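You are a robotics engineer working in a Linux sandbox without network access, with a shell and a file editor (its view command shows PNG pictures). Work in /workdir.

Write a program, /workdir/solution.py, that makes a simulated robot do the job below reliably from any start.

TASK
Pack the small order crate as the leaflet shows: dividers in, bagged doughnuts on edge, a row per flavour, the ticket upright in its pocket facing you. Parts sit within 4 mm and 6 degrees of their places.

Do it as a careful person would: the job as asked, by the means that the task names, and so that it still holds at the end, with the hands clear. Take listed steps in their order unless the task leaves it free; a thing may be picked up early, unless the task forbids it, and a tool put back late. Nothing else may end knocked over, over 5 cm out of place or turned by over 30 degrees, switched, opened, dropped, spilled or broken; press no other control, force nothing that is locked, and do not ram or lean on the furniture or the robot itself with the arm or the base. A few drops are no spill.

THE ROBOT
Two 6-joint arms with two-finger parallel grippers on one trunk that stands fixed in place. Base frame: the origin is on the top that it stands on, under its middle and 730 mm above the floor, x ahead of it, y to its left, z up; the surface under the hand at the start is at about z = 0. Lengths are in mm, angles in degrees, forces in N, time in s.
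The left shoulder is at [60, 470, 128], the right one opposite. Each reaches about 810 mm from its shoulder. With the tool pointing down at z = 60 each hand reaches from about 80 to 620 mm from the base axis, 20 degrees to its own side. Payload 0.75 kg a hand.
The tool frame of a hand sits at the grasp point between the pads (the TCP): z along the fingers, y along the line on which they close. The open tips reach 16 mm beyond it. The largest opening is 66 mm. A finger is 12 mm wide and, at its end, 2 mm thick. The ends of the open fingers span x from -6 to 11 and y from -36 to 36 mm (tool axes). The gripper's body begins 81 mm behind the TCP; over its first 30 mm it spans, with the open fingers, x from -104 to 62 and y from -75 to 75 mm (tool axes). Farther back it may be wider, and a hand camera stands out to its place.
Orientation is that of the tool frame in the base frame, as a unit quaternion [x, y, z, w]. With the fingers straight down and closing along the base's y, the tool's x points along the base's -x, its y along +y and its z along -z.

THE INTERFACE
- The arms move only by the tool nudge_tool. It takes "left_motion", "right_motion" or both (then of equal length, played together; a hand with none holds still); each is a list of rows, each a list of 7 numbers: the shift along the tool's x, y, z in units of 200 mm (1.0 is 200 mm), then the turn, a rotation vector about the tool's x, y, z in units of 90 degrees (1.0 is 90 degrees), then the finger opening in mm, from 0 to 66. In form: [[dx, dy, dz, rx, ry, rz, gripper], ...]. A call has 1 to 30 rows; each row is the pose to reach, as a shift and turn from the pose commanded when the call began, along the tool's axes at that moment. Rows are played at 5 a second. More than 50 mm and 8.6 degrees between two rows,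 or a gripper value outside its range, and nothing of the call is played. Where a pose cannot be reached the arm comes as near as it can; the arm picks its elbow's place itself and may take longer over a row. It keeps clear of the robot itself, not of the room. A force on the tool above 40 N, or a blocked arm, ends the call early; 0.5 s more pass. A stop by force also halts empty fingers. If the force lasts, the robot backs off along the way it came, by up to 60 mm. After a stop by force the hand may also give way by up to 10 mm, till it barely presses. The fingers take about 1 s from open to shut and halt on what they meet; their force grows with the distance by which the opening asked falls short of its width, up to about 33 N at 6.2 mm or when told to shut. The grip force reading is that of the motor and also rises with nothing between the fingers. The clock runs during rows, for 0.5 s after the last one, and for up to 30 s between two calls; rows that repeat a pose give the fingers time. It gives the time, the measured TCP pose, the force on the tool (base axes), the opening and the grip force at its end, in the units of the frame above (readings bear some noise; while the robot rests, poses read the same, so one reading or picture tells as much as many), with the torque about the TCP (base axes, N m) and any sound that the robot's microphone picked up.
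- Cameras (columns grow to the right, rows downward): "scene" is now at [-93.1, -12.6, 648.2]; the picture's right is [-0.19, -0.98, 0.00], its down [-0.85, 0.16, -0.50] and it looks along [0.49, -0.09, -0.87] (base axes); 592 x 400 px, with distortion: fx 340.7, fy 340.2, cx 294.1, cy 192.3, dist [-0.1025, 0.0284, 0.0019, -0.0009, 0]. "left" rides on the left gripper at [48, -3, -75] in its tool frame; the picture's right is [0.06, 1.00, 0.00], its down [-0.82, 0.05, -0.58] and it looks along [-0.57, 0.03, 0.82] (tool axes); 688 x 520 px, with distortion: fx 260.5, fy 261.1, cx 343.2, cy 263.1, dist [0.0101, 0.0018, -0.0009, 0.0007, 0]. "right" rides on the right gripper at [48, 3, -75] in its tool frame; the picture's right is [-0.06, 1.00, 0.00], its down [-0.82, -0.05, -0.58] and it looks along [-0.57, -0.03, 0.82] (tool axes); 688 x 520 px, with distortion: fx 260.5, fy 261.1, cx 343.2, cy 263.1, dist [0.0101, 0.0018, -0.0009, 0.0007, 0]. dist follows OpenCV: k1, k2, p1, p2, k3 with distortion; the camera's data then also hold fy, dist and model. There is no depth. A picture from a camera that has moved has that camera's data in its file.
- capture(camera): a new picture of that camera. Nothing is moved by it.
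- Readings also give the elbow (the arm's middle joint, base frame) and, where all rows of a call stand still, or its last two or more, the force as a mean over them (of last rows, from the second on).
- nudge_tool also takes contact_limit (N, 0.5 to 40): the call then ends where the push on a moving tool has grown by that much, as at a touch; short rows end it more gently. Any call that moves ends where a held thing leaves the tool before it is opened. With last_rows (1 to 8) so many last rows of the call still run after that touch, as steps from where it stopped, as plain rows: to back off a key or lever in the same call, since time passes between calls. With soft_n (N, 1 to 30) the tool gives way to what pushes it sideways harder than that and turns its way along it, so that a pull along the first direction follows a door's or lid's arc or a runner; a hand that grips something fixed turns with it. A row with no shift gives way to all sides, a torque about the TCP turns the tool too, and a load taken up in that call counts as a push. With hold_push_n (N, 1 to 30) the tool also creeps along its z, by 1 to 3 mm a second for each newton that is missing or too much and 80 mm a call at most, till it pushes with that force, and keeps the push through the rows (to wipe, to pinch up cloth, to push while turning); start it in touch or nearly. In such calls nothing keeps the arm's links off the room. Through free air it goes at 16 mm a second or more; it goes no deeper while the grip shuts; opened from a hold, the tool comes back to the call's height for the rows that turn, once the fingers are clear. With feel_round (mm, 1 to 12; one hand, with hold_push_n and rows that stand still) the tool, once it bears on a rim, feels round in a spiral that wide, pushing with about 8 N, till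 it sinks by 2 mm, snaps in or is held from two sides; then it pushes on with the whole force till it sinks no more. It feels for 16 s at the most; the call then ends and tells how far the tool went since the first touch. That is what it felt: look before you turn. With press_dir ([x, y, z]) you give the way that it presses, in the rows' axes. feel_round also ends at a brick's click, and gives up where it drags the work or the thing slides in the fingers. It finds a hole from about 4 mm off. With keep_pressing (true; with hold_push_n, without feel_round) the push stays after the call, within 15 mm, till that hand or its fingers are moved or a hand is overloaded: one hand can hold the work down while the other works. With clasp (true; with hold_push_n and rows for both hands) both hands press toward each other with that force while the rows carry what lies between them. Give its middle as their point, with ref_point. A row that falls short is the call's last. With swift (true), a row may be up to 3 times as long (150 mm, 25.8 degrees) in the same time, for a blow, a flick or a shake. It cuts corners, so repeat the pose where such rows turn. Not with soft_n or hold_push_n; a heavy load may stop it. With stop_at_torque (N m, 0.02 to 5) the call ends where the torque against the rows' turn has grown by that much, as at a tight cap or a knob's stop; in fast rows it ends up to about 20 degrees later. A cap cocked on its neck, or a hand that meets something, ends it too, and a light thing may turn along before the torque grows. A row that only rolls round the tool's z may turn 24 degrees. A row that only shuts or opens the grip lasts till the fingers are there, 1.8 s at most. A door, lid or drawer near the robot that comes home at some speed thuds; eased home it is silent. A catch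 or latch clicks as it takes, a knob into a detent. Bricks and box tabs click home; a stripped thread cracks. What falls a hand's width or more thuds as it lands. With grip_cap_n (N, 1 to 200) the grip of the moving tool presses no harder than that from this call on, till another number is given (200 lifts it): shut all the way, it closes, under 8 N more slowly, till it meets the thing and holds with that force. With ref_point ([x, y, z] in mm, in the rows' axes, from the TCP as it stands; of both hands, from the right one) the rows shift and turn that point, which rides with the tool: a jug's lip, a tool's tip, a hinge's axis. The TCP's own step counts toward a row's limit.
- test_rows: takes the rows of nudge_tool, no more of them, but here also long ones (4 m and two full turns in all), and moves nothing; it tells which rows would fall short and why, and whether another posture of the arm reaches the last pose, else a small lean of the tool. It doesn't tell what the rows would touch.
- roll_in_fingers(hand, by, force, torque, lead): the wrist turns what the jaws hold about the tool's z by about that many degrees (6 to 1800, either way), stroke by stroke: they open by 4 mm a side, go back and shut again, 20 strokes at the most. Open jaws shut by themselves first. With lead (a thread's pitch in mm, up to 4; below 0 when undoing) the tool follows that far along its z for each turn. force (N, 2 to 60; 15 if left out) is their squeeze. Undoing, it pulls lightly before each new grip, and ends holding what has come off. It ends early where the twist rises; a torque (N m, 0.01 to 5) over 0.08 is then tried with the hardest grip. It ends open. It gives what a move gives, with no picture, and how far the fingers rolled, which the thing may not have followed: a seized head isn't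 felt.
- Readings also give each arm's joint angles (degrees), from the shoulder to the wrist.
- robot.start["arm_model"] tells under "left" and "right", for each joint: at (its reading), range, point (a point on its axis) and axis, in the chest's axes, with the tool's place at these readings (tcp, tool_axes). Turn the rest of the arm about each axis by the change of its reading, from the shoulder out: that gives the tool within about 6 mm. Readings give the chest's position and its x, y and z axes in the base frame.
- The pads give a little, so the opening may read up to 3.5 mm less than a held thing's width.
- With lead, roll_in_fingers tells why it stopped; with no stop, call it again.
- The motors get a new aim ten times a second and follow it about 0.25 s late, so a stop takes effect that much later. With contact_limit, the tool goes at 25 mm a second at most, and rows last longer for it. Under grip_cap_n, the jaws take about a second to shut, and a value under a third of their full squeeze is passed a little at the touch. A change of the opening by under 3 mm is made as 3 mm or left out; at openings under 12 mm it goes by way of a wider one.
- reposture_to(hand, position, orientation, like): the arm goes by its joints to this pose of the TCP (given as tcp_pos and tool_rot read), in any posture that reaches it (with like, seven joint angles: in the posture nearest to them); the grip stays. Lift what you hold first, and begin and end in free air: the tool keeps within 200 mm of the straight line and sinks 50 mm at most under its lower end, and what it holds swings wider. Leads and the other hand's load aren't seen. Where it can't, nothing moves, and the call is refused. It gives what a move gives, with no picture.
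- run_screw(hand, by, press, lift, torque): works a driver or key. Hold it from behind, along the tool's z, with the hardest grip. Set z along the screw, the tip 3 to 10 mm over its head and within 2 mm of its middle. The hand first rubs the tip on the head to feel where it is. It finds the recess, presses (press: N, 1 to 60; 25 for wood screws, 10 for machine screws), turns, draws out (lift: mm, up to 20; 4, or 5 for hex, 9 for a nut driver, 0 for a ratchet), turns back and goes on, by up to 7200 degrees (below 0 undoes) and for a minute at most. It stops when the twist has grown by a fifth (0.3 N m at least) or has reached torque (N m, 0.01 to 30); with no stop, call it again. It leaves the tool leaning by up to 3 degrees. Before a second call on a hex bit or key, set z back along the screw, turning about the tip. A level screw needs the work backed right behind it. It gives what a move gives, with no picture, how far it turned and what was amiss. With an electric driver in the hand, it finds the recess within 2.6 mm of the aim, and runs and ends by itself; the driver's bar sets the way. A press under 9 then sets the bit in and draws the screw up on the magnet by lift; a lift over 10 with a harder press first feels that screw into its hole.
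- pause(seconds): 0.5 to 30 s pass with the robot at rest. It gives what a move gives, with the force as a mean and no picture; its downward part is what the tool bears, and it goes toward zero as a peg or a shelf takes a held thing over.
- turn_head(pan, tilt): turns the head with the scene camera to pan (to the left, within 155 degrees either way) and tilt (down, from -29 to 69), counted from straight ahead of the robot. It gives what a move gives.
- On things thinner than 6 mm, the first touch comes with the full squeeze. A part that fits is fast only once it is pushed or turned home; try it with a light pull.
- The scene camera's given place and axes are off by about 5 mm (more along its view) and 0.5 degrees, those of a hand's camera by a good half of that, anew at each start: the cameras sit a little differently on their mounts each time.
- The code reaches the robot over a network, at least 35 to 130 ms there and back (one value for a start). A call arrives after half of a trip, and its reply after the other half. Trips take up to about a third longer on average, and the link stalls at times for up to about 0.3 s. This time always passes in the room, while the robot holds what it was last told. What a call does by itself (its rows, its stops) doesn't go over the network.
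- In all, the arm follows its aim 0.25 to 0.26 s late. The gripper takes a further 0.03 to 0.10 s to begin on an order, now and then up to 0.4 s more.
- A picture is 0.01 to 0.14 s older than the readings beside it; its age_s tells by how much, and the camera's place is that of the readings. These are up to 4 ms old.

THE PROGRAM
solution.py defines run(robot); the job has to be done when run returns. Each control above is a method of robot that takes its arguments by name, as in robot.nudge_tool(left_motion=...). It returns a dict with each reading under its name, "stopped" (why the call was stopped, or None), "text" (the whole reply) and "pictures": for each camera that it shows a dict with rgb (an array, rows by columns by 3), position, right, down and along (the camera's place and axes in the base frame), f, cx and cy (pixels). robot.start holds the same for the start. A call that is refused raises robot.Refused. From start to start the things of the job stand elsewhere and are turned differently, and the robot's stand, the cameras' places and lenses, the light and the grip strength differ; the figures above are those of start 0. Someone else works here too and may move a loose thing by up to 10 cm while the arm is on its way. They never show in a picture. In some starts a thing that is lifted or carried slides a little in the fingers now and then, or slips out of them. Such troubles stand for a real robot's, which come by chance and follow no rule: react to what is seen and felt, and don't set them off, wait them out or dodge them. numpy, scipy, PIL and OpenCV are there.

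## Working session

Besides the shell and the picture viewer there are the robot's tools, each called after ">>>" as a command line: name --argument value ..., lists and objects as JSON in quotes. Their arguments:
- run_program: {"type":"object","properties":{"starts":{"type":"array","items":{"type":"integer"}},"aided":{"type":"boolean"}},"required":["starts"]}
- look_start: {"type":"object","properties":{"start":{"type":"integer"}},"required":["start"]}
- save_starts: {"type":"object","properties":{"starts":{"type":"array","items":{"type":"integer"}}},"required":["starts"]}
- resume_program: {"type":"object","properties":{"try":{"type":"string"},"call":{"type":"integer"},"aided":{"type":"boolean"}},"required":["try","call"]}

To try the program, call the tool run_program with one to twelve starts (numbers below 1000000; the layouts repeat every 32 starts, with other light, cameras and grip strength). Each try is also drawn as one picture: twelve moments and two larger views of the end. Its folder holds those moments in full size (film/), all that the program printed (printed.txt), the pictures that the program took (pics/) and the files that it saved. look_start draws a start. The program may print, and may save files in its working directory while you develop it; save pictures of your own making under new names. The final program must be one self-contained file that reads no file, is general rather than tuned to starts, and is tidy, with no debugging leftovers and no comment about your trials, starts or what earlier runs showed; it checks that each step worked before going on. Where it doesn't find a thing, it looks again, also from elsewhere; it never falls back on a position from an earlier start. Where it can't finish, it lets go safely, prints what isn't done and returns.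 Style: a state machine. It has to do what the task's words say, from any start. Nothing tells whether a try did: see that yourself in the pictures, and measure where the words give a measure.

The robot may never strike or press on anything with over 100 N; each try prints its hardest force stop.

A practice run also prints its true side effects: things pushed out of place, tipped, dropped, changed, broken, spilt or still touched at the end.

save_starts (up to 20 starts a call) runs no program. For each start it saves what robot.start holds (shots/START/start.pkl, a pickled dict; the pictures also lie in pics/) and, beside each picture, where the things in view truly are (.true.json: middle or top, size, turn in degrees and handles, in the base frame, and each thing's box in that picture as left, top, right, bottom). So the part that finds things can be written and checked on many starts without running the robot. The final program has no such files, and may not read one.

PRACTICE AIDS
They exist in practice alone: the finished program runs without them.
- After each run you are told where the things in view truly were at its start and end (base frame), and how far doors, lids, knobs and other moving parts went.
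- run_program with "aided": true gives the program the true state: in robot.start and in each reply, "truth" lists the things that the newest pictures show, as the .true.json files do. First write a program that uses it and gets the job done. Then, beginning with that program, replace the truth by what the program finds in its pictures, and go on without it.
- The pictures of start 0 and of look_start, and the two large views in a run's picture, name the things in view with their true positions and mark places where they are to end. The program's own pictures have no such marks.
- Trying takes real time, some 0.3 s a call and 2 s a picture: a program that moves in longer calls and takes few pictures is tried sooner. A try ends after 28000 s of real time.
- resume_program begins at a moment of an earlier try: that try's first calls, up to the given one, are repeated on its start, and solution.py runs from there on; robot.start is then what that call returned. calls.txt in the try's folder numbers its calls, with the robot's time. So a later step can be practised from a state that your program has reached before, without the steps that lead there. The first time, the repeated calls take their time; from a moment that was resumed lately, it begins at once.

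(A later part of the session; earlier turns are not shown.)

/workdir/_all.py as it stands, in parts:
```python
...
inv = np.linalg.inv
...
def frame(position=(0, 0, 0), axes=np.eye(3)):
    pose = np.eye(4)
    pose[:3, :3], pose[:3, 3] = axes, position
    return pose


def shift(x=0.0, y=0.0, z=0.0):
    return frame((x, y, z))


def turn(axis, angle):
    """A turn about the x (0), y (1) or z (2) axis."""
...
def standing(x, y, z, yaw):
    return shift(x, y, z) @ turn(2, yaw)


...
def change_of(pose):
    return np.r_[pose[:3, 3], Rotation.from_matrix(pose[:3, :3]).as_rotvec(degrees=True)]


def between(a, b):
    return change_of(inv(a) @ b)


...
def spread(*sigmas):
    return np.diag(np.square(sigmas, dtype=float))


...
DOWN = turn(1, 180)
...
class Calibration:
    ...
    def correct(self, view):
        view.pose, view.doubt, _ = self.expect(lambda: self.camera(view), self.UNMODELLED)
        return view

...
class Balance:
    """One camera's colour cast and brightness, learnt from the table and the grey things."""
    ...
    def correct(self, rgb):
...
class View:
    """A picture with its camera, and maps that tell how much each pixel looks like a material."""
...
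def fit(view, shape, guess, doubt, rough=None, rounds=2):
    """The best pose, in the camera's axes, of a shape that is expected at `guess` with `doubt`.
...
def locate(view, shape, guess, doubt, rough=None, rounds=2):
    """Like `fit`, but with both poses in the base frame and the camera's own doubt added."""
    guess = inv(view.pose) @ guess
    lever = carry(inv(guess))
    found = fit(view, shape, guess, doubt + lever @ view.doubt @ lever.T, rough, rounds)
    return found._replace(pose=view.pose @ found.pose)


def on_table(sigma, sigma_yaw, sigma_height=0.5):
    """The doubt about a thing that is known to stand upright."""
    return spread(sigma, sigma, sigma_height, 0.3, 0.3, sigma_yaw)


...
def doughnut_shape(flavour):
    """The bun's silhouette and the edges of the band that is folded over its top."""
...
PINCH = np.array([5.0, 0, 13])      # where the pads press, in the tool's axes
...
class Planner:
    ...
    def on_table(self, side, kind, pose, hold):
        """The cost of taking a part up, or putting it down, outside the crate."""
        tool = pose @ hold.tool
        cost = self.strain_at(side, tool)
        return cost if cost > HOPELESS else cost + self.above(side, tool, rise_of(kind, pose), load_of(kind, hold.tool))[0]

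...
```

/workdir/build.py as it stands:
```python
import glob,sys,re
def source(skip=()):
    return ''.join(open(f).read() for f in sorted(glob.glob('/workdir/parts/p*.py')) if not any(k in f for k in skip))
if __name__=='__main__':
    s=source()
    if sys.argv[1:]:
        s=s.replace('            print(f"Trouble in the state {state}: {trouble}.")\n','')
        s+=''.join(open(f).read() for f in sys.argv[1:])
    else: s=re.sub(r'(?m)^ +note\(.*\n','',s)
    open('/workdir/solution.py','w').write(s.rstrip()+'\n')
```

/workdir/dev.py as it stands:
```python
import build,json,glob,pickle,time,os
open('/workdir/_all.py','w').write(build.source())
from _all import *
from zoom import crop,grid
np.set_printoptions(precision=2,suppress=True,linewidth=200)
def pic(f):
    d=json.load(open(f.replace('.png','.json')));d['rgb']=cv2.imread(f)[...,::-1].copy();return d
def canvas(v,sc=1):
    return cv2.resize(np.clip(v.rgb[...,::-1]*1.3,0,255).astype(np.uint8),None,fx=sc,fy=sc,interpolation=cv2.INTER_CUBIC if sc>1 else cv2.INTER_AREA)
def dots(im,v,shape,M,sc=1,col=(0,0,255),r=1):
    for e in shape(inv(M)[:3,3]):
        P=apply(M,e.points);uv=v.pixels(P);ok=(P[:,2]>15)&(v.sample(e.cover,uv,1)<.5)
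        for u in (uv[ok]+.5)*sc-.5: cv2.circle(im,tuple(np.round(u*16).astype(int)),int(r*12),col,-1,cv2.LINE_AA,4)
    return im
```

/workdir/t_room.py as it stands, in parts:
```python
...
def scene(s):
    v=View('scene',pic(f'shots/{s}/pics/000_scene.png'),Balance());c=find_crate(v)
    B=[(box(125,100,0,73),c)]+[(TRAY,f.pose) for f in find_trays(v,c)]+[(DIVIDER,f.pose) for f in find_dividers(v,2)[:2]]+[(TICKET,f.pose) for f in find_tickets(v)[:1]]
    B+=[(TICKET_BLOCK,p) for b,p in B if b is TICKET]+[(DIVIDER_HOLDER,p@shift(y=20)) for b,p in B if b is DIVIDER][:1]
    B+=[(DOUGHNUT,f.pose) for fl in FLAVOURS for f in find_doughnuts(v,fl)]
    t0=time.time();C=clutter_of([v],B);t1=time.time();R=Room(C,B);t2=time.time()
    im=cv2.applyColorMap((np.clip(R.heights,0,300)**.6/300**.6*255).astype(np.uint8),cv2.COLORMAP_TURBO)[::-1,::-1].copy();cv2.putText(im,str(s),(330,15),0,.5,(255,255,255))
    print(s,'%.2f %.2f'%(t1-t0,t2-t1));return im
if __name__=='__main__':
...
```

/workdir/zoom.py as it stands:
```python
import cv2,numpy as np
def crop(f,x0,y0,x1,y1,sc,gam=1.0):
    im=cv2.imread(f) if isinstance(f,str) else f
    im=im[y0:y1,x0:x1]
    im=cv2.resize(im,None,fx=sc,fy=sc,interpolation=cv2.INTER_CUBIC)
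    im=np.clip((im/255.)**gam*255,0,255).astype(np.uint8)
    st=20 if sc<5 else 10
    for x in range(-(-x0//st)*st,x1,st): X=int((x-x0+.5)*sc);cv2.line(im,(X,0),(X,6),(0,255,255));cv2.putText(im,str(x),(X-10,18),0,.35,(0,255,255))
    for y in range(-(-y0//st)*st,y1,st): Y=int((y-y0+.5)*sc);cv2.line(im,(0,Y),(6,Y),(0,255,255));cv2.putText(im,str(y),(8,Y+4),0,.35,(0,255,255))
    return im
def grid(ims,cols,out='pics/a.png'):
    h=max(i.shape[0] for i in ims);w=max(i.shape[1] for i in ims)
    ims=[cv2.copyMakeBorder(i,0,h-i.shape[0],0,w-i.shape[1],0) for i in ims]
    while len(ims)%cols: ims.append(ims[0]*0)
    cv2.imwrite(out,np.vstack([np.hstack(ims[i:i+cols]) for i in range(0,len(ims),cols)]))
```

View /workdir/runs/027_start51/film.png

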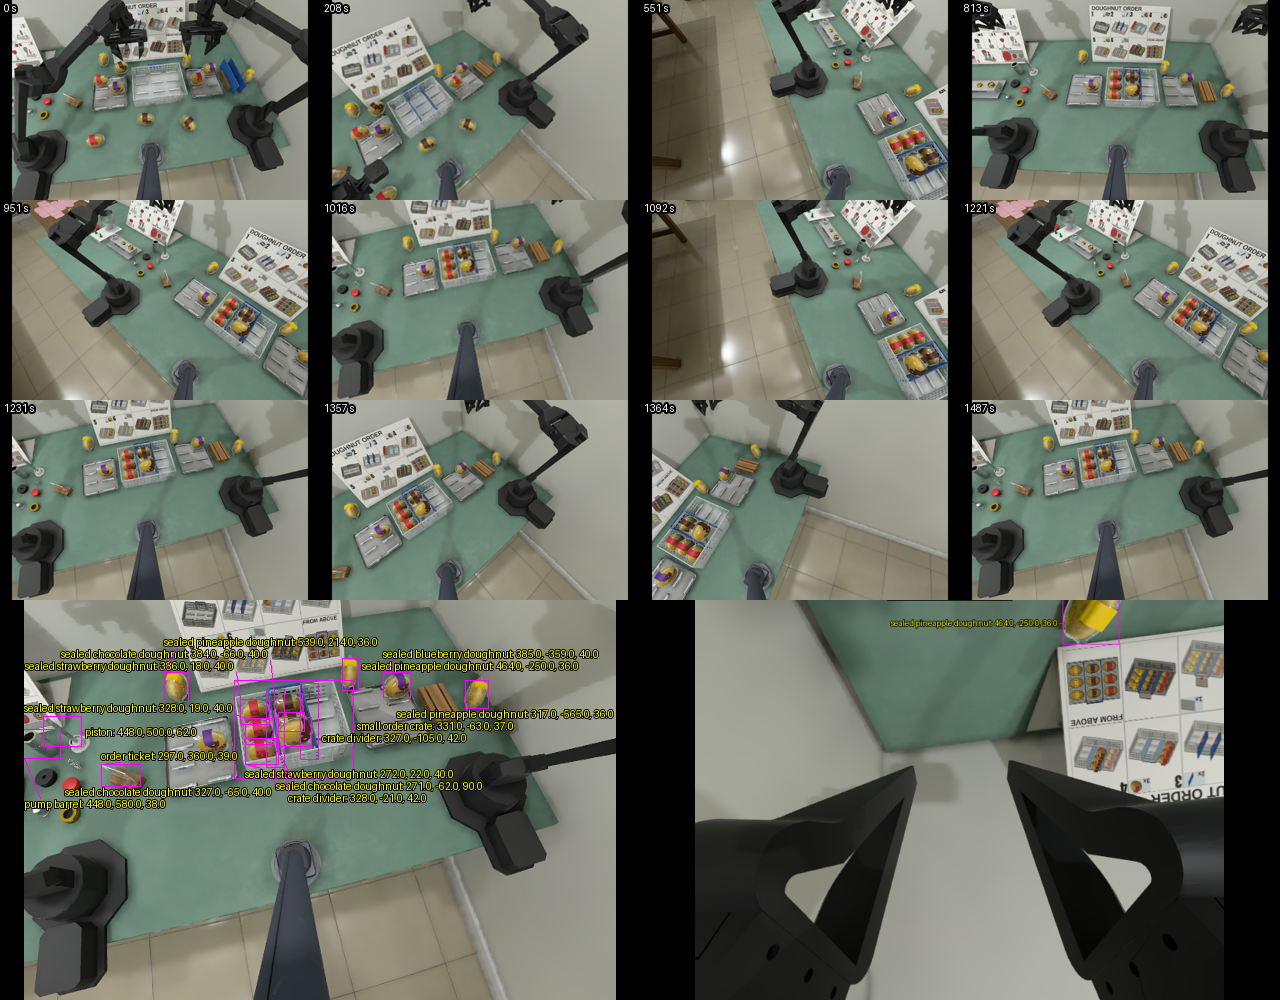

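```bash
cd /workdir && ls runs/027_start51/pics | grep png | tr '\n' ' '; echo; sed -n 225,300p runs/027_start51/calls.txt | cut -c1-260
```

```text
000_left.png 000_right.png 000_scene.png 009_scene.png 011_scene.png 013_scene.png 016_right.png 018_right.png 021_right.png 026_left.png 028_left.png 032_left.png 037_right.png 041_right.png 054_right.png 060_right.png 070_right.png 074_right.png 077_right.png 089_right.png 094_right.png 101_right.png 106_left.png 109_left.png 116_left.png 122_left.png 135_left.png 140_right.png 143_right.png 149_right.png 154_right.png 165_right.png 170_left.png 173_left.png 179_left.png 185_left.png 195_left.png 199_right.png 202_right.png 209_right.png 213_right.png 225_right.png 227_right.png 230_right.png 237_right.png 241_right.png 254_right.png 259_left.png 262_left.png 268_left.png 272_left.png 287_left.png 294_scene.png 296_scene.png 298_scene.png 301_scene.png 303_scene.png 305_scene.png 307_scene.png 309_scene.png 311_scene.png 313_scene.png 315_left.png 317_left.png 320_left.png 322_left.png 326_left.png 328_left.png 332_right.png 334_right.png 338_right.png 340_right.png 343_right.png 345_right.png 351_scene.png 353_scene.png 355_scene.png 357_scene.png 359_scene.png 361_scene.png 363_scene.png 365_left.png 367_left.png 370_left.png 372_left.png 375_left.png 378_left.png 382_right.png 384_right.png 387_right.png 389_right.png 393_right.png 395_right.png 401_scene.png 403_scene.png 405_scene.png 407_scene.png 409_scene.png 411_scene.png 413_scene.png 415_left.png 417_left.png 420_left.png 422_left.png 425_left.png 427_left.png 432_right.png 434_right.png 437_right.png 439_right.png 442_right.png 444_right.png 451_scene.png 453_scene.png 455_scene.png 457_scene.png 459_scene.png 461_scene.png 463_scene.png 465_left.png 467_left.png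 470_left.png 472_left.png 475_left.png 477_left.png 481_right.png 484_right.png 487_right.png 489_right.png 492_right.png 494_right.png 500_scene.png 502_scene.png 504_scene.png 506_scene.png 508_scene.png 510_scene.png 512_scene.png 514_left.png 516_left.png 519_left.png 521_left.png 524_left.png 526_left.png 530_right.png 532_right.png 536_right.png 538_right.png 541_right.png 543_right.png 549_scene.png 551_scene.png 553_scene.png 555_scene.png 557_scene.png 559_scene.png 561_scene.png 563_left.png 565_left.png 568_left.png 570_left.png 573_left.png 575_left.png 579_right.png 581_right.png 584_right.png 587_right.png 590_right.png 592_right.png 597_scene.png 599_scene.png 601_scene.png 603_scene.png 605_scene.png 607_scene.png 609_scene.png 611_left.png 613_left.png 616_left.png 618_left.png 621_left.png 623_left.png 627_right.png 629_right.png 632_right.png 634_right.png 638_right.png 640_right.png 
225 466.0 s test_rows
226 468.0 s nudge_tool
227 468.1 s capture
228 470.1 s nudge_tool
229 471.6 s nudge_tool
230 474.0 s nudge_tool
231 474.8 s nudge_tool
232 476.8 s nudge_tool
233 476.8 s capture
234 479.3 s nudge_tool
235 481.4 s nudge_tool
236 484.6 s nudge_tool
237 484.7 s capture
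238 485.8 s test_rows
239 487.8 s nudge_tool
240 489.4 s nudge_tool
241 491.2 s nudge_tool
242 492.7 s nudge_tool
243 495.1 s nudge_tool
244 499.1 s nudge_tool
245 500.1 s nudge_tool
246 500.9 s reposture_to
247 501.7 s nudge_tool
248 502.9 s nudge_tool
249 505.3 s nudge_tool
250 506.9 s nudge_tool
251 507.0 s capture
252 508.1 s nudge_tool
253 510.5 s nudge_tool
254 511.5 s nudge_tool
255 518.0 s nudge_tool
256 519.5 s turn_head
257 519.7 s capture
258 521.3 s turn_head
259 521.4 s capture
260 523.4 s turn_head
261 523.5 s capture
262 542.1 s nudge_tool
263 543.6 s turn_head
264 543.7 s capture
265 545.3 s turn_head
266 545.4 s capture
267 547.5 s turn_head
268 547.5 s capture
269 549.3 s turn_head
270 549.4 s capture
271 551.1 s turn_head
272 551.2 s capture
273 553.9 s turn_head
274 554.0 s capture
275 555.7 s turn_head
276 555.8 s capture
277 558.5 s nudge_tool
278 558.6 s capture
279 564.8 s nudge_tool
280 564.8 s capture
281 571.5 s nudge_tool
282 572.3 s nudge_tool
283 572.4 s capture
284 578.5 s nudge_tool
285 578.5 s capture
286 585.2 s nudge_tool
287 586.0 s nudge_tool
288 586.1 s capture
289 592.2 s nudge_tool
290 592.2 s capture
291 598.9 s nudge_tool
292 601.3 s nudge_tool
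293 603.7 s nudge_tool
294 603.8 s capture
295 610.0 s nudge_tool
296 610.1 s capture
297 616.8 s nudge_tool
298 617.5 s nudge_tool
299 617.6 s capture
300 623.7 s nudge_tool
```

```bash
cd /workdir && python - <<'EOF'
import cv2,numpy as np
d='runs/027_start51/pics/'
ims=[cv2.imread(d+f) for f in ('254_right.png','262_left.png','268_left.png','272_left.png','287_left.png')]
s=cv2.imread(d+'294_scene.png')[100:300,200:465]; ims.append(cv2.resize(s,(688,520),interpolation=cv2.INTER_CUBIC))
cv2.imwrite('pics/a.png',np.vstack([np.hstack(ims[:3]),np.hstack(ims[3:])]))
EOF
head -c 1500 runs/027_start51/calls.txt; cat runs/027_start51/printed.txt | head -20; cat runs/027_start51/pics/272_left.json
```

```text
1 0.8 s reposture_to
2 7.4 s nudge_tool
3 10.2 s nudge_tool
4 11.0 s reposture_to
5 16.4 s nudge_tool
6 17.5 s turn_head
7 17.6 s capture
8 19.2 s turn_head
9 19.3 s capture
10 21.3 s turn_head
11 21.4 s capture
12 28.8 s nudge_tool
13 28.9 s capture
14 33.0 s nudge_tool
15 33.1 s capture
16 37.9 s nudge_tool
17 38.0 s capture
18 45.1 s nudge_tool
19 51.5 s nudge_tool
20 51.5 s capture
21 55.8 s nudge_tool
22 55.8 s capture
23 63.0 s nudge_tool
24 66.3 s nudge_tool
25 66.5 s capture
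26 95.1 s nudge_tool
27 95.8 s nudge_tool
28 98.7 s nudge_tool
29 98.7 s capture
30 99.2 s test_rows
31 101.0 s nudge_tool
32 101.1 s capture
33 103.1 s nudge_tool
34 104.7 s nudge_tool
35 107.0 s nudge_tool
36 107.8 s nudge_tool
37 109.2 s nudge_tool
38 111.6 s nudge_tool
39 113.4 s nudge_tool
40 120.0 s nudge_tool
41 122.2 s nudge_tool
42 122.3 s capture
43 122.9 s test_rows
44 124.9 s nudge_tool
45 126.5 s nudge_tool
46 128.2 s nudge_tool
47 128.3 s capture
48 133.4 s nudge_tool
49 134.4 s nudge_tool
50 135.6 s nudge_tool
51 136.4 s nudge_tool
52 137.5 s nudge_tool
53 140.0 s nudge_tool
54 141.6 s nudge_tool
55 141.7 s capture
56 148.9 s nudge_tool
57 151.1 s nudge_tool
58 151.2 s capture
59 151.8 s test_rows
60 153.5 s nudge_tool
61 153.6 s capture
62 155.7 s nudge_tool
63 157.2 s nudge_tool
64 159.6 s nudge_tool
65 160.4 s nudge_tool
66 161.6 s nudge_tool
67 164.0 s nudge_tool
68 165.8 s nudge_tool
69 172.4 s nudge_tool
70 173.4 s nudge_tool
71 173.5 s capture
72 174.1 s test_rows
73 176.1 s Trouble in the state check: the near chocolate doughnut is not in its place.
Trouble in the state choose: no chocolate is in sight.
Trouble in the state choose: no chocolate is in sight.
Trouble in the state choose: no chocolate is in sight.
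Trouble in the state choose: no chocolate is in sight.
Trouble in the state choose: no chocolate is in sight.
Trouble in the state choose: no chocolate is in sight.
Trouble in the state choose: no chocolate is in sight.
Trouble in the state choose: no chocolate is in sight.
Not done: the near chocolate doughnut, the near pineapple doughnut, the middle pineapple doughnut, the far pineapple doughnut, the ticket.
{"position": [267.6, 3.5, 223.0], "right": [0.9982, 0.0604, 0.0063], "down": [0.0306, -0.5914, 0.8058], "along": [0.0525, -0.8041, -0.5922], "f": 260.5, "cx": 343.2, "cy": 263.1, "fy": 261.1, "dist": [0.0101, 0.0018, -0.0009, 0.0007, 0], "model": "radial", "age_s": 0.032}
```

View /workdir/pics/a.png

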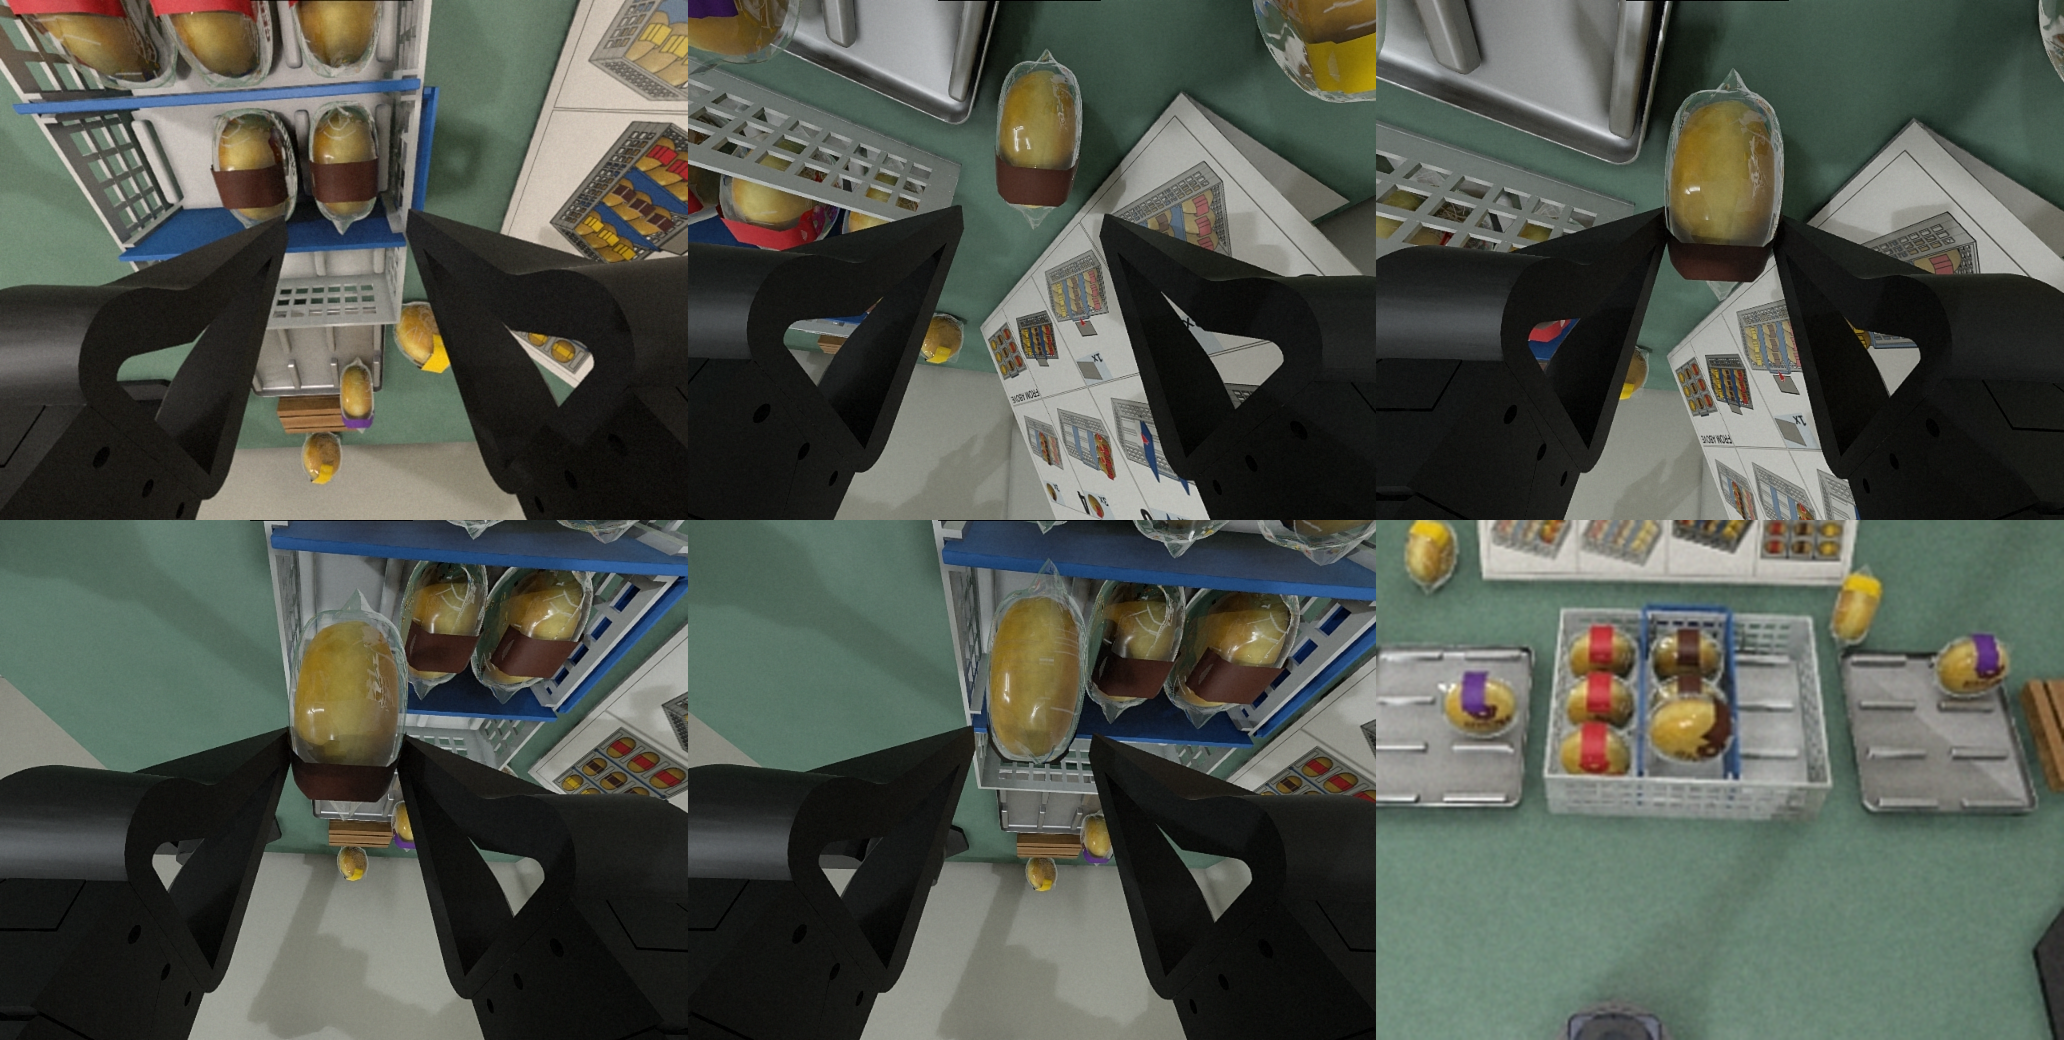

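```bash
cd /workdir && python build.py x_dev.py
```

```text
(no output)
```

>>> run_program --starts '[48,51]' --aided true

```text
start 48: the program ran to its end; ended at 804 s after 394 calls; force stops 0; side effects: none; picture: runs/028_start48/film.png
truly, at the start (base frame, mm): small order crate middle [336.0, -32.0, 37.0], turned -88.0 degrees; sealed strawberry doughnut middle [492.0, 238.0, 36.0], turned -97.0 degrees; sealed strawberry doughnut middle [143.0, 17.0, 36.0], turned 69.0 degrees; sealed strawberry doughnut middle [141.0, -164.0, 36.0], turned 161.0 degrees; sealed chocolate doughnut middle [475.0, 340.0, 36.0], turned -56.0 degrees; sealed chocolate doughnut middle [385.0, 185.0, 40.0], turned -90.0 degrees; sealed chocolate doughnut middle [222.0, -465.0, 36.0], turned 105.0 degrees; sealed pineapple doughnut middle [175.0, 244.0, 36.0], turned 126.0 degrees; sealed pineapple doughnut middle [177.0, -86.0, 36.0], turned 3.0 degrees; sealed pineapple doughnut middle [157.0, -254.0, 36.0], turned 7.0 degrees; crate divider middle [425.0, -417.0, 46.0], turned -88.0 degrees; crate divider middle [427.0, -457.0, 46.0], turned -88.0 degrees; order ticket middle [309.0, 406.0, 39.0], turned -102.0 degrees; sealed blueberry doughnut middle [328.0, 185.0, 40.0], turned -90.0 degrees; sealed blueberry doughnut middle [385.0, -309.0, 40.0], turned -90.0 degrees; ribbed steel tray middle [328.0, -267.0, 8.0], turned -90.0 degrees
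truly, at the end (base frame, mm): small order crate middle [338.0, -31.0, 37.0], turned -88.0 degrees; sealed strawberry doughnut middle [389.0, 52.0, 40.0], turned 92.0 degrees; sealed strawberry doughnut middle [332.0, 52.0, 40.0], turned -88.0 degrees; sealed strawberry doughnut middle [274.0, 50.0, 40.0], turned -87.0 degrees; sealed chocolate doughnut middle [334.0, -33.0, 40.0], turned 92.0 degrees; sealed chocolate doughnut middle [277.0, -32.0, 40.0], turned 92.0 degrees; sealed chocolate doughnut middle [391.0, -29.0, 40.0], turned 92.0 degrees; sealed pineapple doughnut middle [281.0, -114.0, 40.0], turned 93.0 degrees; sealed pineapple doughnut middle [395.0, -110.0, 40.0], turned -88.0 degrees; sealed pineapple doughnut middle [337.0, -114.0, 40.0], turned -88.0 degrees; crate divider middle [335.0, -73.0, 42.0], turned -88.0 degrees; crate divider middle [333.0, 11.0, 42.0], turned -88.0 degrees; order ticket middle [432.0, -27.0, 79.0], turned -88.0 degrees; divider holder middle [426.0, -437.0, 13.0], turned -88.0 degrees; sealed blueberry doughnut middle [385.0, -309.0, 40.0], turned -90.0 degrees; ribbed steel tray middle [328.0, -267.0, 8.0], turned -90.0 degrees
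The crate is packed.
1.0/0 1.2/0 1.0/1 0.8/0 2.0/0 1.4/0 2.1/0 0.9/0 2.2/1 0.8/0 2.3/0 1.2/0
cpu 65

start 51: the program ran to its end; ended at 771 s after 377 calls; force stops 0; side effects: none; picture: runs/028_start51/film.png
truly, at the start (base frame, mm): small order crate middle [332.0, -70.0, 37.0], turned -90.0 degrees; sealed strawberry doughnut middle [81.0, 227.0, 36.0], turned -79.0 degrees; sealed strawberry doughnut middle [385.0, 219.0, 40.0], turned -90.0 degrees; sealed strawberry doughnut middle [328.0, -275.0, 40.0], turned -90.0 degrees; sealed chocolate doughnut middle [148.0, 10.0, 36.0], turned -96.0 degrees; sealed chocolate doughnut middle [461.0, 113.0, 36.0], turned -70.0 degrees; sealed chocolate doughnut middle [103.0, -172.0, 36.0], turned -148.0 degrees; sealed pineapple doughnut middle [539.0, 214.0, 36.0], turned 165.0 degrees; sealed pineapple doughnut middle [317.0, -565.0, 36.0], turned -34.0 degrees; sealed pineapple doughnut middle [464.0, -250.0, 36.0], turned -20.0 degrees; crate divider middle [322.0, -444.0, 46.0], turned -89.0 degrees; crate divider middle [323.0, -484.0, 46.0], turned -89.0 degrees; order ticket middle [297.0, 360.0, 39.0], turned -124.0 degrees; sealed blueberry doughnut middle [328.0, 135.0, 40.0], turned -90.0 degrees; ribbed steel tray middle [328.0, 177.0, 8.0], turned -90.0 degrees; ribbed steel tray middle [328.0, -317.0, 8.0], turned -90.0 degrees
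truly, at the end (base frame, mm): small order crate middle [331.0, -69.0, 37.0], turned -90.0 degrees; sealed strawberry doughnut middle [328.0, 15.0, 40.0], turned 90.0 degrees; sealed strawberry doughnut middle [385.0, 14.0, 40.0], turned 91.0 degrees; sealed strawberry doughnut middle [270.0, 14.0, 40.0], turned -90.0 degrees; sealed chocolate doughnut middle [385.0, -70.0, 40.0], turned 90.0 degrees; sealed chocolate doughnut middle [271.0, -67.0, 40.0], turned -89.0 degrees; sealed chocolate doughnut middle [328.0, -71.0, 40.0], turned 90.0 degrees; sealed pineapple doughnut middle [272.0, -153.0, 40.0], turned 91.0 degrees; sealed pineapple doughnut middle [384.0, -152.0, 40.0], turned 91.0 degrees; sealed pineapple doughnut middle [328.0, -151.0, 40.0], turned 90.0 degrees; crate divider middle [328.0, -110.0, 42.0], turned -90.0 degrees; crate divider middle [328.0, -27.0, 42.0], turned -90.0 degrees; order ticket middle [426.0, -68.0, 79.0], turned -90.0 degrees; sealed blueberry doughnut middle [385.0, -359.0, 40.0], turned -90.0 degrees; divider holder middle [322.0, -464.0, 13.0], turned -89.0 degrees; ticket holder middle [298.0, 360.0, 12.0], turned -124.0 degrees
[274] TROUBLE grasp: the pineapple is not where it was
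The crate is packed.
1.0/0 1.0/0 0.9/0 1.3/0 0.9/1 2.2/1 2.2/0 1.3/0 1.9/1 1.3/0 0.9/1 1.0/0
cpu 84
```

```bash
cd /workdir && grep -v "reply" runs/028_start51/notes.txt | sed -n 30,175p | cut -c1-170 | grep -E "plan|held|hover|entered|seated|check|TROUBLE|part"
```

```text
[25] plan divider [ 313.  -478.1] right lean 0 True cost 0.0 the left divider true-err [-9.9  6.1  0.  -1. ] tilt 0
[29] part 0.79 score 0.78 [ 4.6 -4.3  0.   0.   0.   0.5] true-err [-5.4  1.7  0.  -0.5] tilt 0
[32] part 0.87 score 0.84 [-0.2  0.2  0.   0.   0.  -0.1] true-err [-5.6  1.9  0.  -0.6] tilt 0
[42] held 0.41 [ 0.6 -0.1  0.1] slid +7.1 [ 0.3 -0.8  0.5] true-err [ 0.2  0.1 -0.2 -0.1] tilt 0
[45] hover [ 0.2 -0.2  2.5  0.1 -0.3 -0.2]
[47] held 0.38 [ 0. -0.  0.] slid +9.1 [-0.3 -0.7  0.5] true-err [-0.4  0.1 -0.8 -0. ] tilt 0
[47] entered True [ 0.2  0.5 53.1  0.2 -0.2 -0. ] w 2.9
[48] seated True [ 0.7  0.3  1.2  0.2 -0.2 -0.2] w 2.9
[53] check the left divider 0.82 score 0.82 [ 0.1 -0.  -0.2] true-err [-0.5 -0.4 -1.  -0. ] tilt 0
[53] plan divider [ 313.  -438.1] right lean 0 True cost 0.0 the right divider true-err [-8.8  6.1  0.  -1. ] tilt 0
[55] part 0.83 score 0.81 [ 3.1 -4.1  0.   0.   0.   0.4] true-err [-5.9  2.   0.  -0.6] tilt 0
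[58] part 0.91 score 0.88 [ 0.1 -0.   0.   0.   0.  -0.1] true-err [-5.7  1.9  0.  -0.7] tilt 0
[67] held 0.40 [ 0.5 -0.1  0. ] slid +7.1 [ 0.1 -1.   0.7] true-err [-0.7  0.6  0.2 -0.1] tilt 0
[70] hover [ 0.3  0.4  1.   0.2 -0.1 -0.2]
[72] held 0.37 [ 0. -0.  0.] slid +7.8 [-0.3 -0.9  0.5] true-err [-0.2  0.9  0.3 -0. ] tilt 0
[72] entered True [ 0.2  0.5 53.2  0.  -0.1 -0. ] w 2.9
[73] seated True [ 0.6  0.3  1.3  0.3 -0.3 -0.1] w 2.9
[78] check the right divider 0.82 score 0.82 [-0.1 -0.  -0.2] true-err [ 0.5  0.5 -1.1  0. ] tilt 0
[78] plan strawberry [ 85.2 228.7] left lean 0 True cost 0.0 the middle strawberry doughnut true-err [ 0.9 -4.5  0.  -5.7] tilt 0
[81] part 0.53 score 0.51 [1.7 3.6 0.  0.  0.  4.7] true-err [ 2.9 -1.1  0.  -1. ] tilt 0
[84] part 0.53 score 0.48 [-0.4  0.2  0.   0.   0.  -0.1] true-err [ 2.6 -0.9  0.  -1.1] tilt 0
[95] held 0.74 [-0.1 -0.1  0. ] slid -0.6 [-0.3 -0.2  0.1] true-err [ 0.7  1.3 -0.1 -0.4] tilt 1
[98] hover [ 0.4 -0.1 -1.9 -0.   0.1 -0. ]
[99] entered True [-0.8 -0.8 61.   0.   0.2 -0.2] w 40.6
[100] seated True [-0.4  0.3  1.3  0.2 -0.2  0.2] w 40.6
[105] check the middle strawberry doughnut 0.45 score 0.38 [-0.6  0.2  0.2] true-err [ 1.   0.4 -0.7  0. ] tilt 0
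[105] plan strawberry [ 321.6 -276.6] right lean 0 True cost 0.0 the near strawberry doughnut true-err [-1.6  6.4  0.  -2.3] tilt 0
[109] part 0.61 score 0.60 [ 2.9 -2.3  0.   0.   0.   2.1] true-err [ 1.3  4.   0.  -0.2] tilt 0
[112] part 0.55 score 0.52 [ 0.1 -0.7  0.   0.   0.  -0.4] true-err [ 1.4  3.4  0.  -0.7] tilt 0
[122] held 0.76 [-0.  0. -0.] slid +0.1 [ 0.   0.  -0.1] true-err [-0.  -0.3 -0.4 -0.1] tilt 0
[125] hover [-0.1  0.1 -1.4 -0.1  0.6 -0. ]
[126] entered True [-0.7  0.4 61.4 -0.1  0.2  0. ] w 40.6
[127] seated True [-0.5  0.5  0.4 -0.1 -0.  -0.2] w 40.6
[132] check the near strawberry doughnut 0.55 score 0.47 [ 0.4 -0.6 -0.1] true-err [ 0.   0.5 -0.8 -0. ] tilt 0
[132] plan strawberry [393.2 217.2] left lean 10 True cost 0.1 the far strawberry doughnut true-err [-1.8 -8.2  0.  -2.2] tilt 0
[136] part 0.65 score 0.60 [ 1.8 10.1  0.   0.   0.   1.6] true-err [ 0.4  1.8  0.  -0.7] tilt 0
[139] part 0.53 score 0.47 [-0.5 -0.   0.   0.   0.   0.1] true-err [-0.2  1.8  0.  -0.5] tilt 0
[150] held 0.72 [-0.1  0.   0. ] slid +0.6 [-0.2  0.1  0.1] true-err [-0.3  0.4  0.6 -0.1] tilt 1
[155] hover [-1.2  0.6 -1.   0.1  0.3  0. ]
[156] entered True [-0.8  0.3 62.3 -0.1  0.3  0.4] w 40.9
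[157] seated True [ 0.5  0.4  0.   0.  -0.2  0.2] w 40.9
[162] check the far strawberry doughnut 0.57 score 0.52 [ 1.1 -0.2 -0.5] true-err [ 0.   0.4 -0.5 -0. ] tilt 0
[162] plan chocolate [ 101.1 -170.4] right lean 0 True cost 0.0 the middle chocolate doughnut true-err [-0.8  2.4  0.  -4.9] tilt 0
[165] part 0.56 score 0.53 [-1.3  1.   0.   0.   0.   3.3] true-err [-2.   3.5  0.  -1.5] tilt 0
[168] part 0.57 score 0.51 [0.1 0.5 0.  0.  0.  0.1] true-err [-1.9  4.   0.  -1.4] tilt 0
[178] held 0.62 [0.  0.1 0. ] slid +0.4 [-0.   0.7 -0.3] true-err [-1.   0.6  1.4 -0.8] tilt 0
[181] hover [ 0.2 -0.4  1.5  0.   0.1  0.2]
[182] entered True [ 0.4 -0.2 62.5 -0.   0.2 -0.1] w 40.9
[184] seated True [-0.5  0.5 -0.9  0.3  0.1 -0. ] w 40.9
[189] check the middle chocolate doughnut 0.49 score 0.42 [ 2.3 -0.4 -0.3] true-err [-2.1  0.5 -0.7  0. ] tilt 0
[189] plan chocolate [148.6   8.1] right lean 0 True cost 0.0 the far chocolate doughnut true-err [-1.9 -0.8  0.  -5.7] tilt 0
[191] part 0.53 score 0.51 [3.2 3.  0.  0.  0.  4.4] true-err [ 1.6  1.9  0.  -1.3] tilt 0
[194] part 0.50 score 0.44 [ 0.1 -0.   0.   0.   0.   0.5] true-err [ 1.7  1.9  0.  -0.8] tilt 0
[204] held 0.56 [-0.  0.  0.] slid +0.6 [-0.2  0.1  0.4] true-err [-1.4 -0.1  0.9  0.4] tilt 1
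[207] hover [ 0.1 -0.1 -1.9 -0.2 -0.5 -0.2]
[208] entered True [ 0.  -0.2 61.5 -0.1 -0.2 -0. ] w 40.9
[209] seated True [-0.1  0.8  0.7  0.3 -0.   0. ] w 40.9
[214] check the far chocolate doughnut 0.45 score 0.38 [ 1.8  0.6 -0.3] true-err [-1.1  0.5 -0.5 -0. ] tilt 0
[214] plan chocolate [464.2 108.1] left lean 20 True cost 0.3 the near chocolate doughnut true-err [-5.7 -1.3  0.   9. ] tilt 0
[218] part 0.53 score 0.50 [ 6.1  2.4  0.   0.   0.  -8.6] true-err [-0.1  1.9  0.   0.3] tilt 0
[221] part 0.55 score 0.46 [-0.3 -0.   0.   0.   0.  -0.9] true-err [-0.4  1.9  0.  -0.6] tilt 0
[231] held 0.82 [0. 0. 0.] slid +1.4 [0.1 0.2 0.5] true-err [-1.1 -0.6  1.1  0.1] tilt 0
[234] hover [ 1.1  0.  -1.5  0.1 -0.4  0. ]
[235] entered True [ 0.2  0.3 62.5  0.1  0.1  0.1] w 40.9
[236] seated True [-0.5  0.1  1.4  0.1  0.2  0.2] w 40.9
[241] check the near chocolate doughnut 0.38 score 0.27 [-0.5 -0.4 -0.9] true-err [ 2.2  0.6 -0.5  0. ] tilt 0
[241] plan pineapple [ 456.5 -251.3] right lean 0 True cost 0.0 the middle pineapple doughnut true-err [  6.6   3.8   0.  -10.9] tilt 0
[244] part 0.64 score 0.63 [-3.  -3.3  0.   0.   0.  10.6] true-err [ 3.   1.   0.  -0.3] tilt 0
[247] part 0.54 score 0.53 [-0.2  0.   0.   0.   0.   0.2] true-err [ 2.8  1.   0.  -0.1] tilt 0
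[258] held 0.66 [ 0.  -0.1 -0. ] slid +0.2 [ 0.1 -0.2 -0.1] true-err [ 0.   0.5 -1.1  0.1] tilt 1
[261] hover [-0.1 -0.3 -0.6  0.  -0.  -0.1]
[262] entered True [-0.1 -0.3 63.1 -0.1 -0.1  0. ] w 40.6
[263] seated True [ 0.   0.5 -0.4  0.1  0.   0. ] w 40.6
[268] check the middle pineapple doughnut 0.49 score 0.47 [-0.1 -0.5 -0.3] true-err [ 1.   0.5 -0.7 -0. ] tilt 0
[268] plan pineapple [ 313.7 -560.3] right lean 10 True cost 0.1 the far pineapple doughnut true-err [ 5.4 -2.   0.   8.8] tilt 0
[271] part 0.62 score 0.60 [-0.5  3.1  0.   0.   0.  -7.1] true-err [4.4 0.9 0.  1.7] tilt 0
[274] part 0.00 score 0.00 [-0. -0.  0.  0.  0.  0.] true-err [70.  13.6  0.   0.7] tilt 0
[274] TROUBLE grasp: the pineapple is not where it was
[284] plan pineapple [ 370.7 -587.3] right lean 30 True cost 0.9 the far pineapple doughnut true-err [ 8.4  2.3  0.  -0.4] tilt 0
[286] part 0.57 score 0.57 [-4.1  0.5  0.   0.   0.  -1.1] true-err [ 4.3  2.8  0.  -1.5] tilt 0
[289] part 0.45 score 0.45 [-0.5  0.2  0.   0.   0.   0.1] true-err [ 3.8  3.   0.  -1.4] tilt 0
[299] held 0.64 [-0.1 -0.1  0. ] slid +0.6 [-0.2 -0.1  0.1] true-err [ 0.4  0.8 -0.9 -0.1] tilt 0
[304] hover [ 0.2 -0.5 -0.2  0.2 -0.1 -0.1]
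[305] entered True [ 0.3 -0.1 64.   0.2 -0.2 -0.2] w 40.9
[306] seated True [-0.2 -0.2  0.7  0.   0.  -0. ] w 40.9
[311] check the far pineapple doughnut 0.51 score 0.47 [-0.7 -1.3 -0.6] true-err [-0.   1.5 -0.6 -0. ] tilt 0
[311] plan pineapple [542.8 210.1] left lean 30 True cost 1.8 the near pineapple doughnut true-err [-4.7  2.8  0.   1.2] tilt 0
[314] part 0.57 score 0.56 [ 5.8 -1.7  0.   0.   0.  -4. ] true-err [ 1.2  1.2  0.  -2.8] tilt 0
[317] part 0.51 score 0.51 [0.3 0.1 0.  0.  0.  0.1] true-err [ 1.4  1.2  0.  -2.7] tilt 0
[327] held 0.75 [-0.1 -0.1  0. ] slid -0.2 [-0.1 -0.1  0. ] true-err [ 0.4 -0.3  0.5 -2.1] tilt 1
[334] hover [ 0.  -0.1 -1.4 -0.  -0.2 -0.2]
[335] entered True [ 0.4 -0.7 62.2  0.  -0.2  0.1] w 40.9
[337] seated True [-0.9 -0.4  1.2 -0.   0.3  0. ] w 40.9
[342] check the near pineapple doughnut 0.42 score 0.40 [ 2.  -0.   0.1] true-err [-0.9 -0.4 -0.5 -1. ] tilt 0
```

```bash
cd /workdir && export OMP_NUM_THREADS=1 OPENBLAS_NUM_THREADS=1 && cat > t_51.py <<'EOF'
from dev import *
d='runs/027_start51/pics/'
b=Balance()
for f in sorted(glob.glob(d+'0*left.png')): b.correct(pic(f)['rgb'])
ims=[]
M=frame([48,-3,-75],Rotation.from_matrix(np.array([[0.06,1,0],[-.82,.05,-.58],[-.57,.03,.82]]).T).as_matrix())
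G=shift(0,0,18)@turn(1,-20)@DOWN@frame(-PINCH)
for n in (268,272,287):
    v=View('left',pic(d+f'{n}_left.png'),b); v.doubt=spread(5,5,5,3,3,3)
    im=canvas(v)
    c=locate(v,crate_shape,standing(331,-67,0,-90),on_table(4,2),crate_outline,9)
    dots(im,v,crate_shape,inv(v.pose)@c.pose,1,(255,0,255))
    h=fit(v,doughnut_shape('chocolate'),inv(G@M),spread(4,2,4,1,7,1),rounds=3)
    dots(im,v,doughnut_shape('chocolate'),h.pose,1,(0,255,255))
    print(n,'crate',c.share,'held',h.share,between(inv(G@M),h.pose),'cam in crate',change_of(inv(c.pose)@v.pose),'dn in crate',change_of(inv(c.pose)@v.pose@h.pose))
    if n==272: H=h.pose
    if n==287: print('as held',change_of(inv(c.pose)@v.pose@H))
    ims.append(im)
grid(ims,3)
EOF
python t_51.py
```

```text
268 crate 0.5272285025060858 held 0.6008586481436059 [ 3.5  -0.07 -0.44 -0.03 -0.04  0.05] cam in crate [-243.64   99.69  122.43   75.56  116.55   58.23] dn in crate [-177.29  127.92   34.37   -0.02    1.28   20.49]
272 crate 0.5475119301125629 held 0.5963632227038986 [ 4.01  0.02 -0.52 -0.02 -0.58  0.02] cam in crate [-66.4  -61.94 223.64  91.05  97.33  50.02] dn in crate [  8.37 -57.98 137.39   0.4   -0.76   0.25]
287 crate 0.7425378653197588 held 0.07876850437405425 [ 0.39  0.67 -0.2  -0.    0.12 -0.06] cam in crate [-77.14 -62.2  198.58  90.33  97.79  51.37] dn in crate [ -5.31 -55.58 113.35   0.95  -0.57   1.16]
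as held [ -1.68 -56.14 113.06   0.94  -1.28   1.24]
```

View /workdir/pics/a.png

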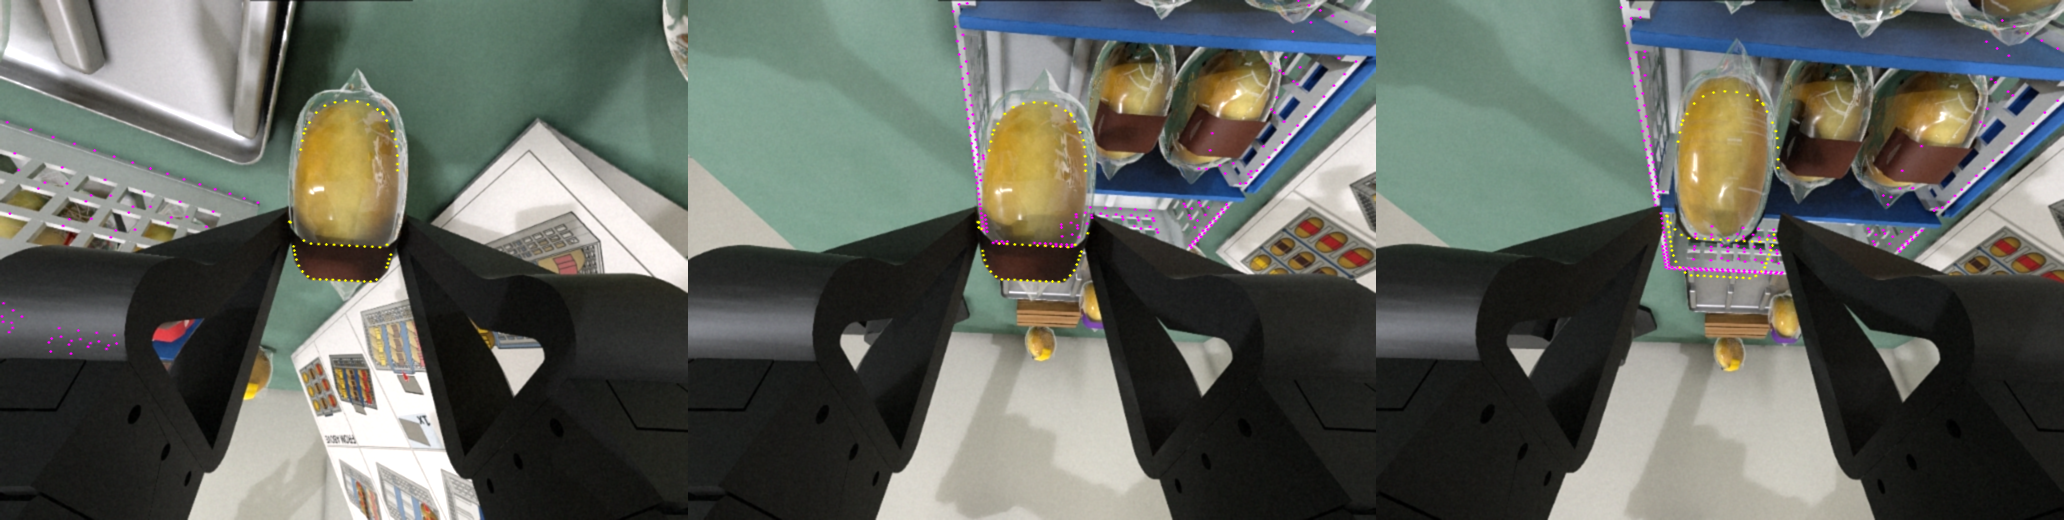

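```bash
cd /workdir && export OMP_NUM_THREADS=1 OPENBLAS_NUM_THREADS=1 && cat > t_51.py <<'EOF'
from dev import *
d='runs/027_start51/pics/'
for side,ns in (('left',(26,28,32,122,135,185,195,268,272,287)),('right',(16,18,21,54,70,101,154,165,213,225,241,254))):
  b=Balance()
  for f in sorted(glob.glob(d+f'0*{side}.png')): b.correct(pic(f)['rgb'])
  for n in ns:
    v=View(side,pic(d+f'{n:03d}_{side}.png'),b); v.doubt=spread(5,5,5,3,3,3)
    c=locate(v,crate_shape,standing(331,-67,0,-90),on_table(4,2),crate_outline,12)
    v.doubt=spread(0,0,0,0,0,0)
    c2=fit(v,crate_shape,inv(v.pose)@c.pose,spread(8,8,8,3,3,3),crate_outline,6)
    print(side,n,'%.2f %.2f'%(c.share,c2.share),change_of(v.pose@c2.pose),'cam',v.pose[:3,3],'cam in crate',inv(c2.pose)[:3,3])
EOF
python t_51.py
```

```text
left 26 0.82 0.83 [337.98 -65.72  -3.41   2.45   0.3  -89.14] cam [264.7  40.1 290.1] cam in crate [-115.82  -64.64  291.76]
left 28 0.80 0.82 [337.71 -67.36  -0.15   2.27  -0.74 -88.8 ] cam [270.7  10.4 300.7] cam in crate [-84.19 -55.21 301.52]
left 32 0.83 0.83 [337.5  -63.76  -7.15   2.41   0.71 -89.09] cam [290.9  10.2 297.6] cam in crate [-85.22 -39.6  302.79]
left 122 0.74 0.74 [337.49 -60.82  -5.37   2.6   -0.11 -89.46] cam [333.7 -29.2 242.2] cam in crate [-38.48   3.99 246.59]
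left 135 0.78 0.77 [336.56 -61.28  -5.25   2.62   0.1  -89.71] cam [331.6 -30.8 218.3] cam in crate [-37.25   1.45 222.57]
left 185 0.73 0.73 [334.69 -66.53  -8.01   2.29   0.73 -89.53] cam [380.8  70.6 235.6] cam in crate [-144.85   51.4   238.02]
left 195 0.74 0.74 [333.87 -67.03  -7.78   2.33   0.69 -89.78] cam [381.6  69.3 211.1] cam in crate [-143.4    52.17  213.28]
left 268 0.53 0.53 [330.57 -67.45  -6.84   1.53  -0.52 -90.19] cam [430.1 175.4 120.6] cam in crate [-244.59  101.55  122.42]
left 272 0.56 0.58 [334.32 -62.15  -1.84   2.22  -0.32 -90.23] cam [267.6   3.5 223. ] cam in crate [-70.13 -60.65 225.2 ]
left 287 0.74 0.75 [331.34 -62.23  -2.07   2.38   0.07 -91.47] cam [266.6  11.1 197.5] cam in crate [-77.12 -61.56 199.15]
right 16 0.70 0.75 [353.04 -74.77  -3.02   1.83  -7.31 -90.5 ] cam [ 276.4 -126.9  304.3] cam in crate [ 71.56 -44.69 309.71]
right 18 0.69 0.69 [350.96 -77.89 -10.55   0.88  -7.35 -90.78] cam [ 306.6 -101.4  302.5] cam in crate [ 46.47 -15.23 313.25]
right 21 0.61 0.68 [353.9  -65.98   5.64   4.1   -6.63 -89.91] cam [285.3 -92.9 312.9] cam in crate [ 35.65 -31.61 312.36]
right 54 0.63 0.76 [344.41 -70.73  -5.12   2.92  -6.78 -90.81] cam [406.1 -20.9 253.3] cam in crate [-40.12  88.45 252.26]
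right 70 0.74 0.75 [343.66 -69.95  -5.11   2.88  -6.92 -90.25] cam [406.1 -20.8 229.1] cam in crate [-39.24  87.35 228.03]
right 101 0.71 0.72 [344.85 -73.82  -8.02   2.26  -7.09 -89.  ] cam [ 409.5 -103.8  228.6] cam in crate [ 43.64  88.21 226.67]
right 154 0.59 0.76 [344.11 -64.45   5.06   3.88  -6.17 -90.56] cam [258.4 -19.  241.1] cam in crate [-38.49 -59.32 245.2 ]
right 165 0.63 0.76 [342.47 -63.14   5.29   3.7   -6.33 -89.98] cam [259.2 -17.6 214.8] cam in crate [-39.17 -59.45 218.71]
right 213 0.63 0.71 [349.64 -70.92  -2.09   2.48  -6.58 -89.57] cam [325.7 -16.3 240.3] cam in crate [-43.54   0.94 245.79]
right 225 0.54 0.75 [346.74 -69.51  -2.3    2.61  -6.57 -88.93] cam [324.3 -16.8 213.3] cam in crate [-43.31   0.59 218.84]
right 241 0.63 0.69 [348.19 -72.45  -7.69   2.11  -6.85 -90.09] cam [383.6 -14.3 235.3] cam in crate [-45.57  59.35 241.  ]
right 254 0.61 0.72 [346.2  -71.4   -7.46   2.26  -6.86 -89.59] cam [381.5 -13.3 214.4] cam in crate [-46.56  58.01 219.8 ]
```

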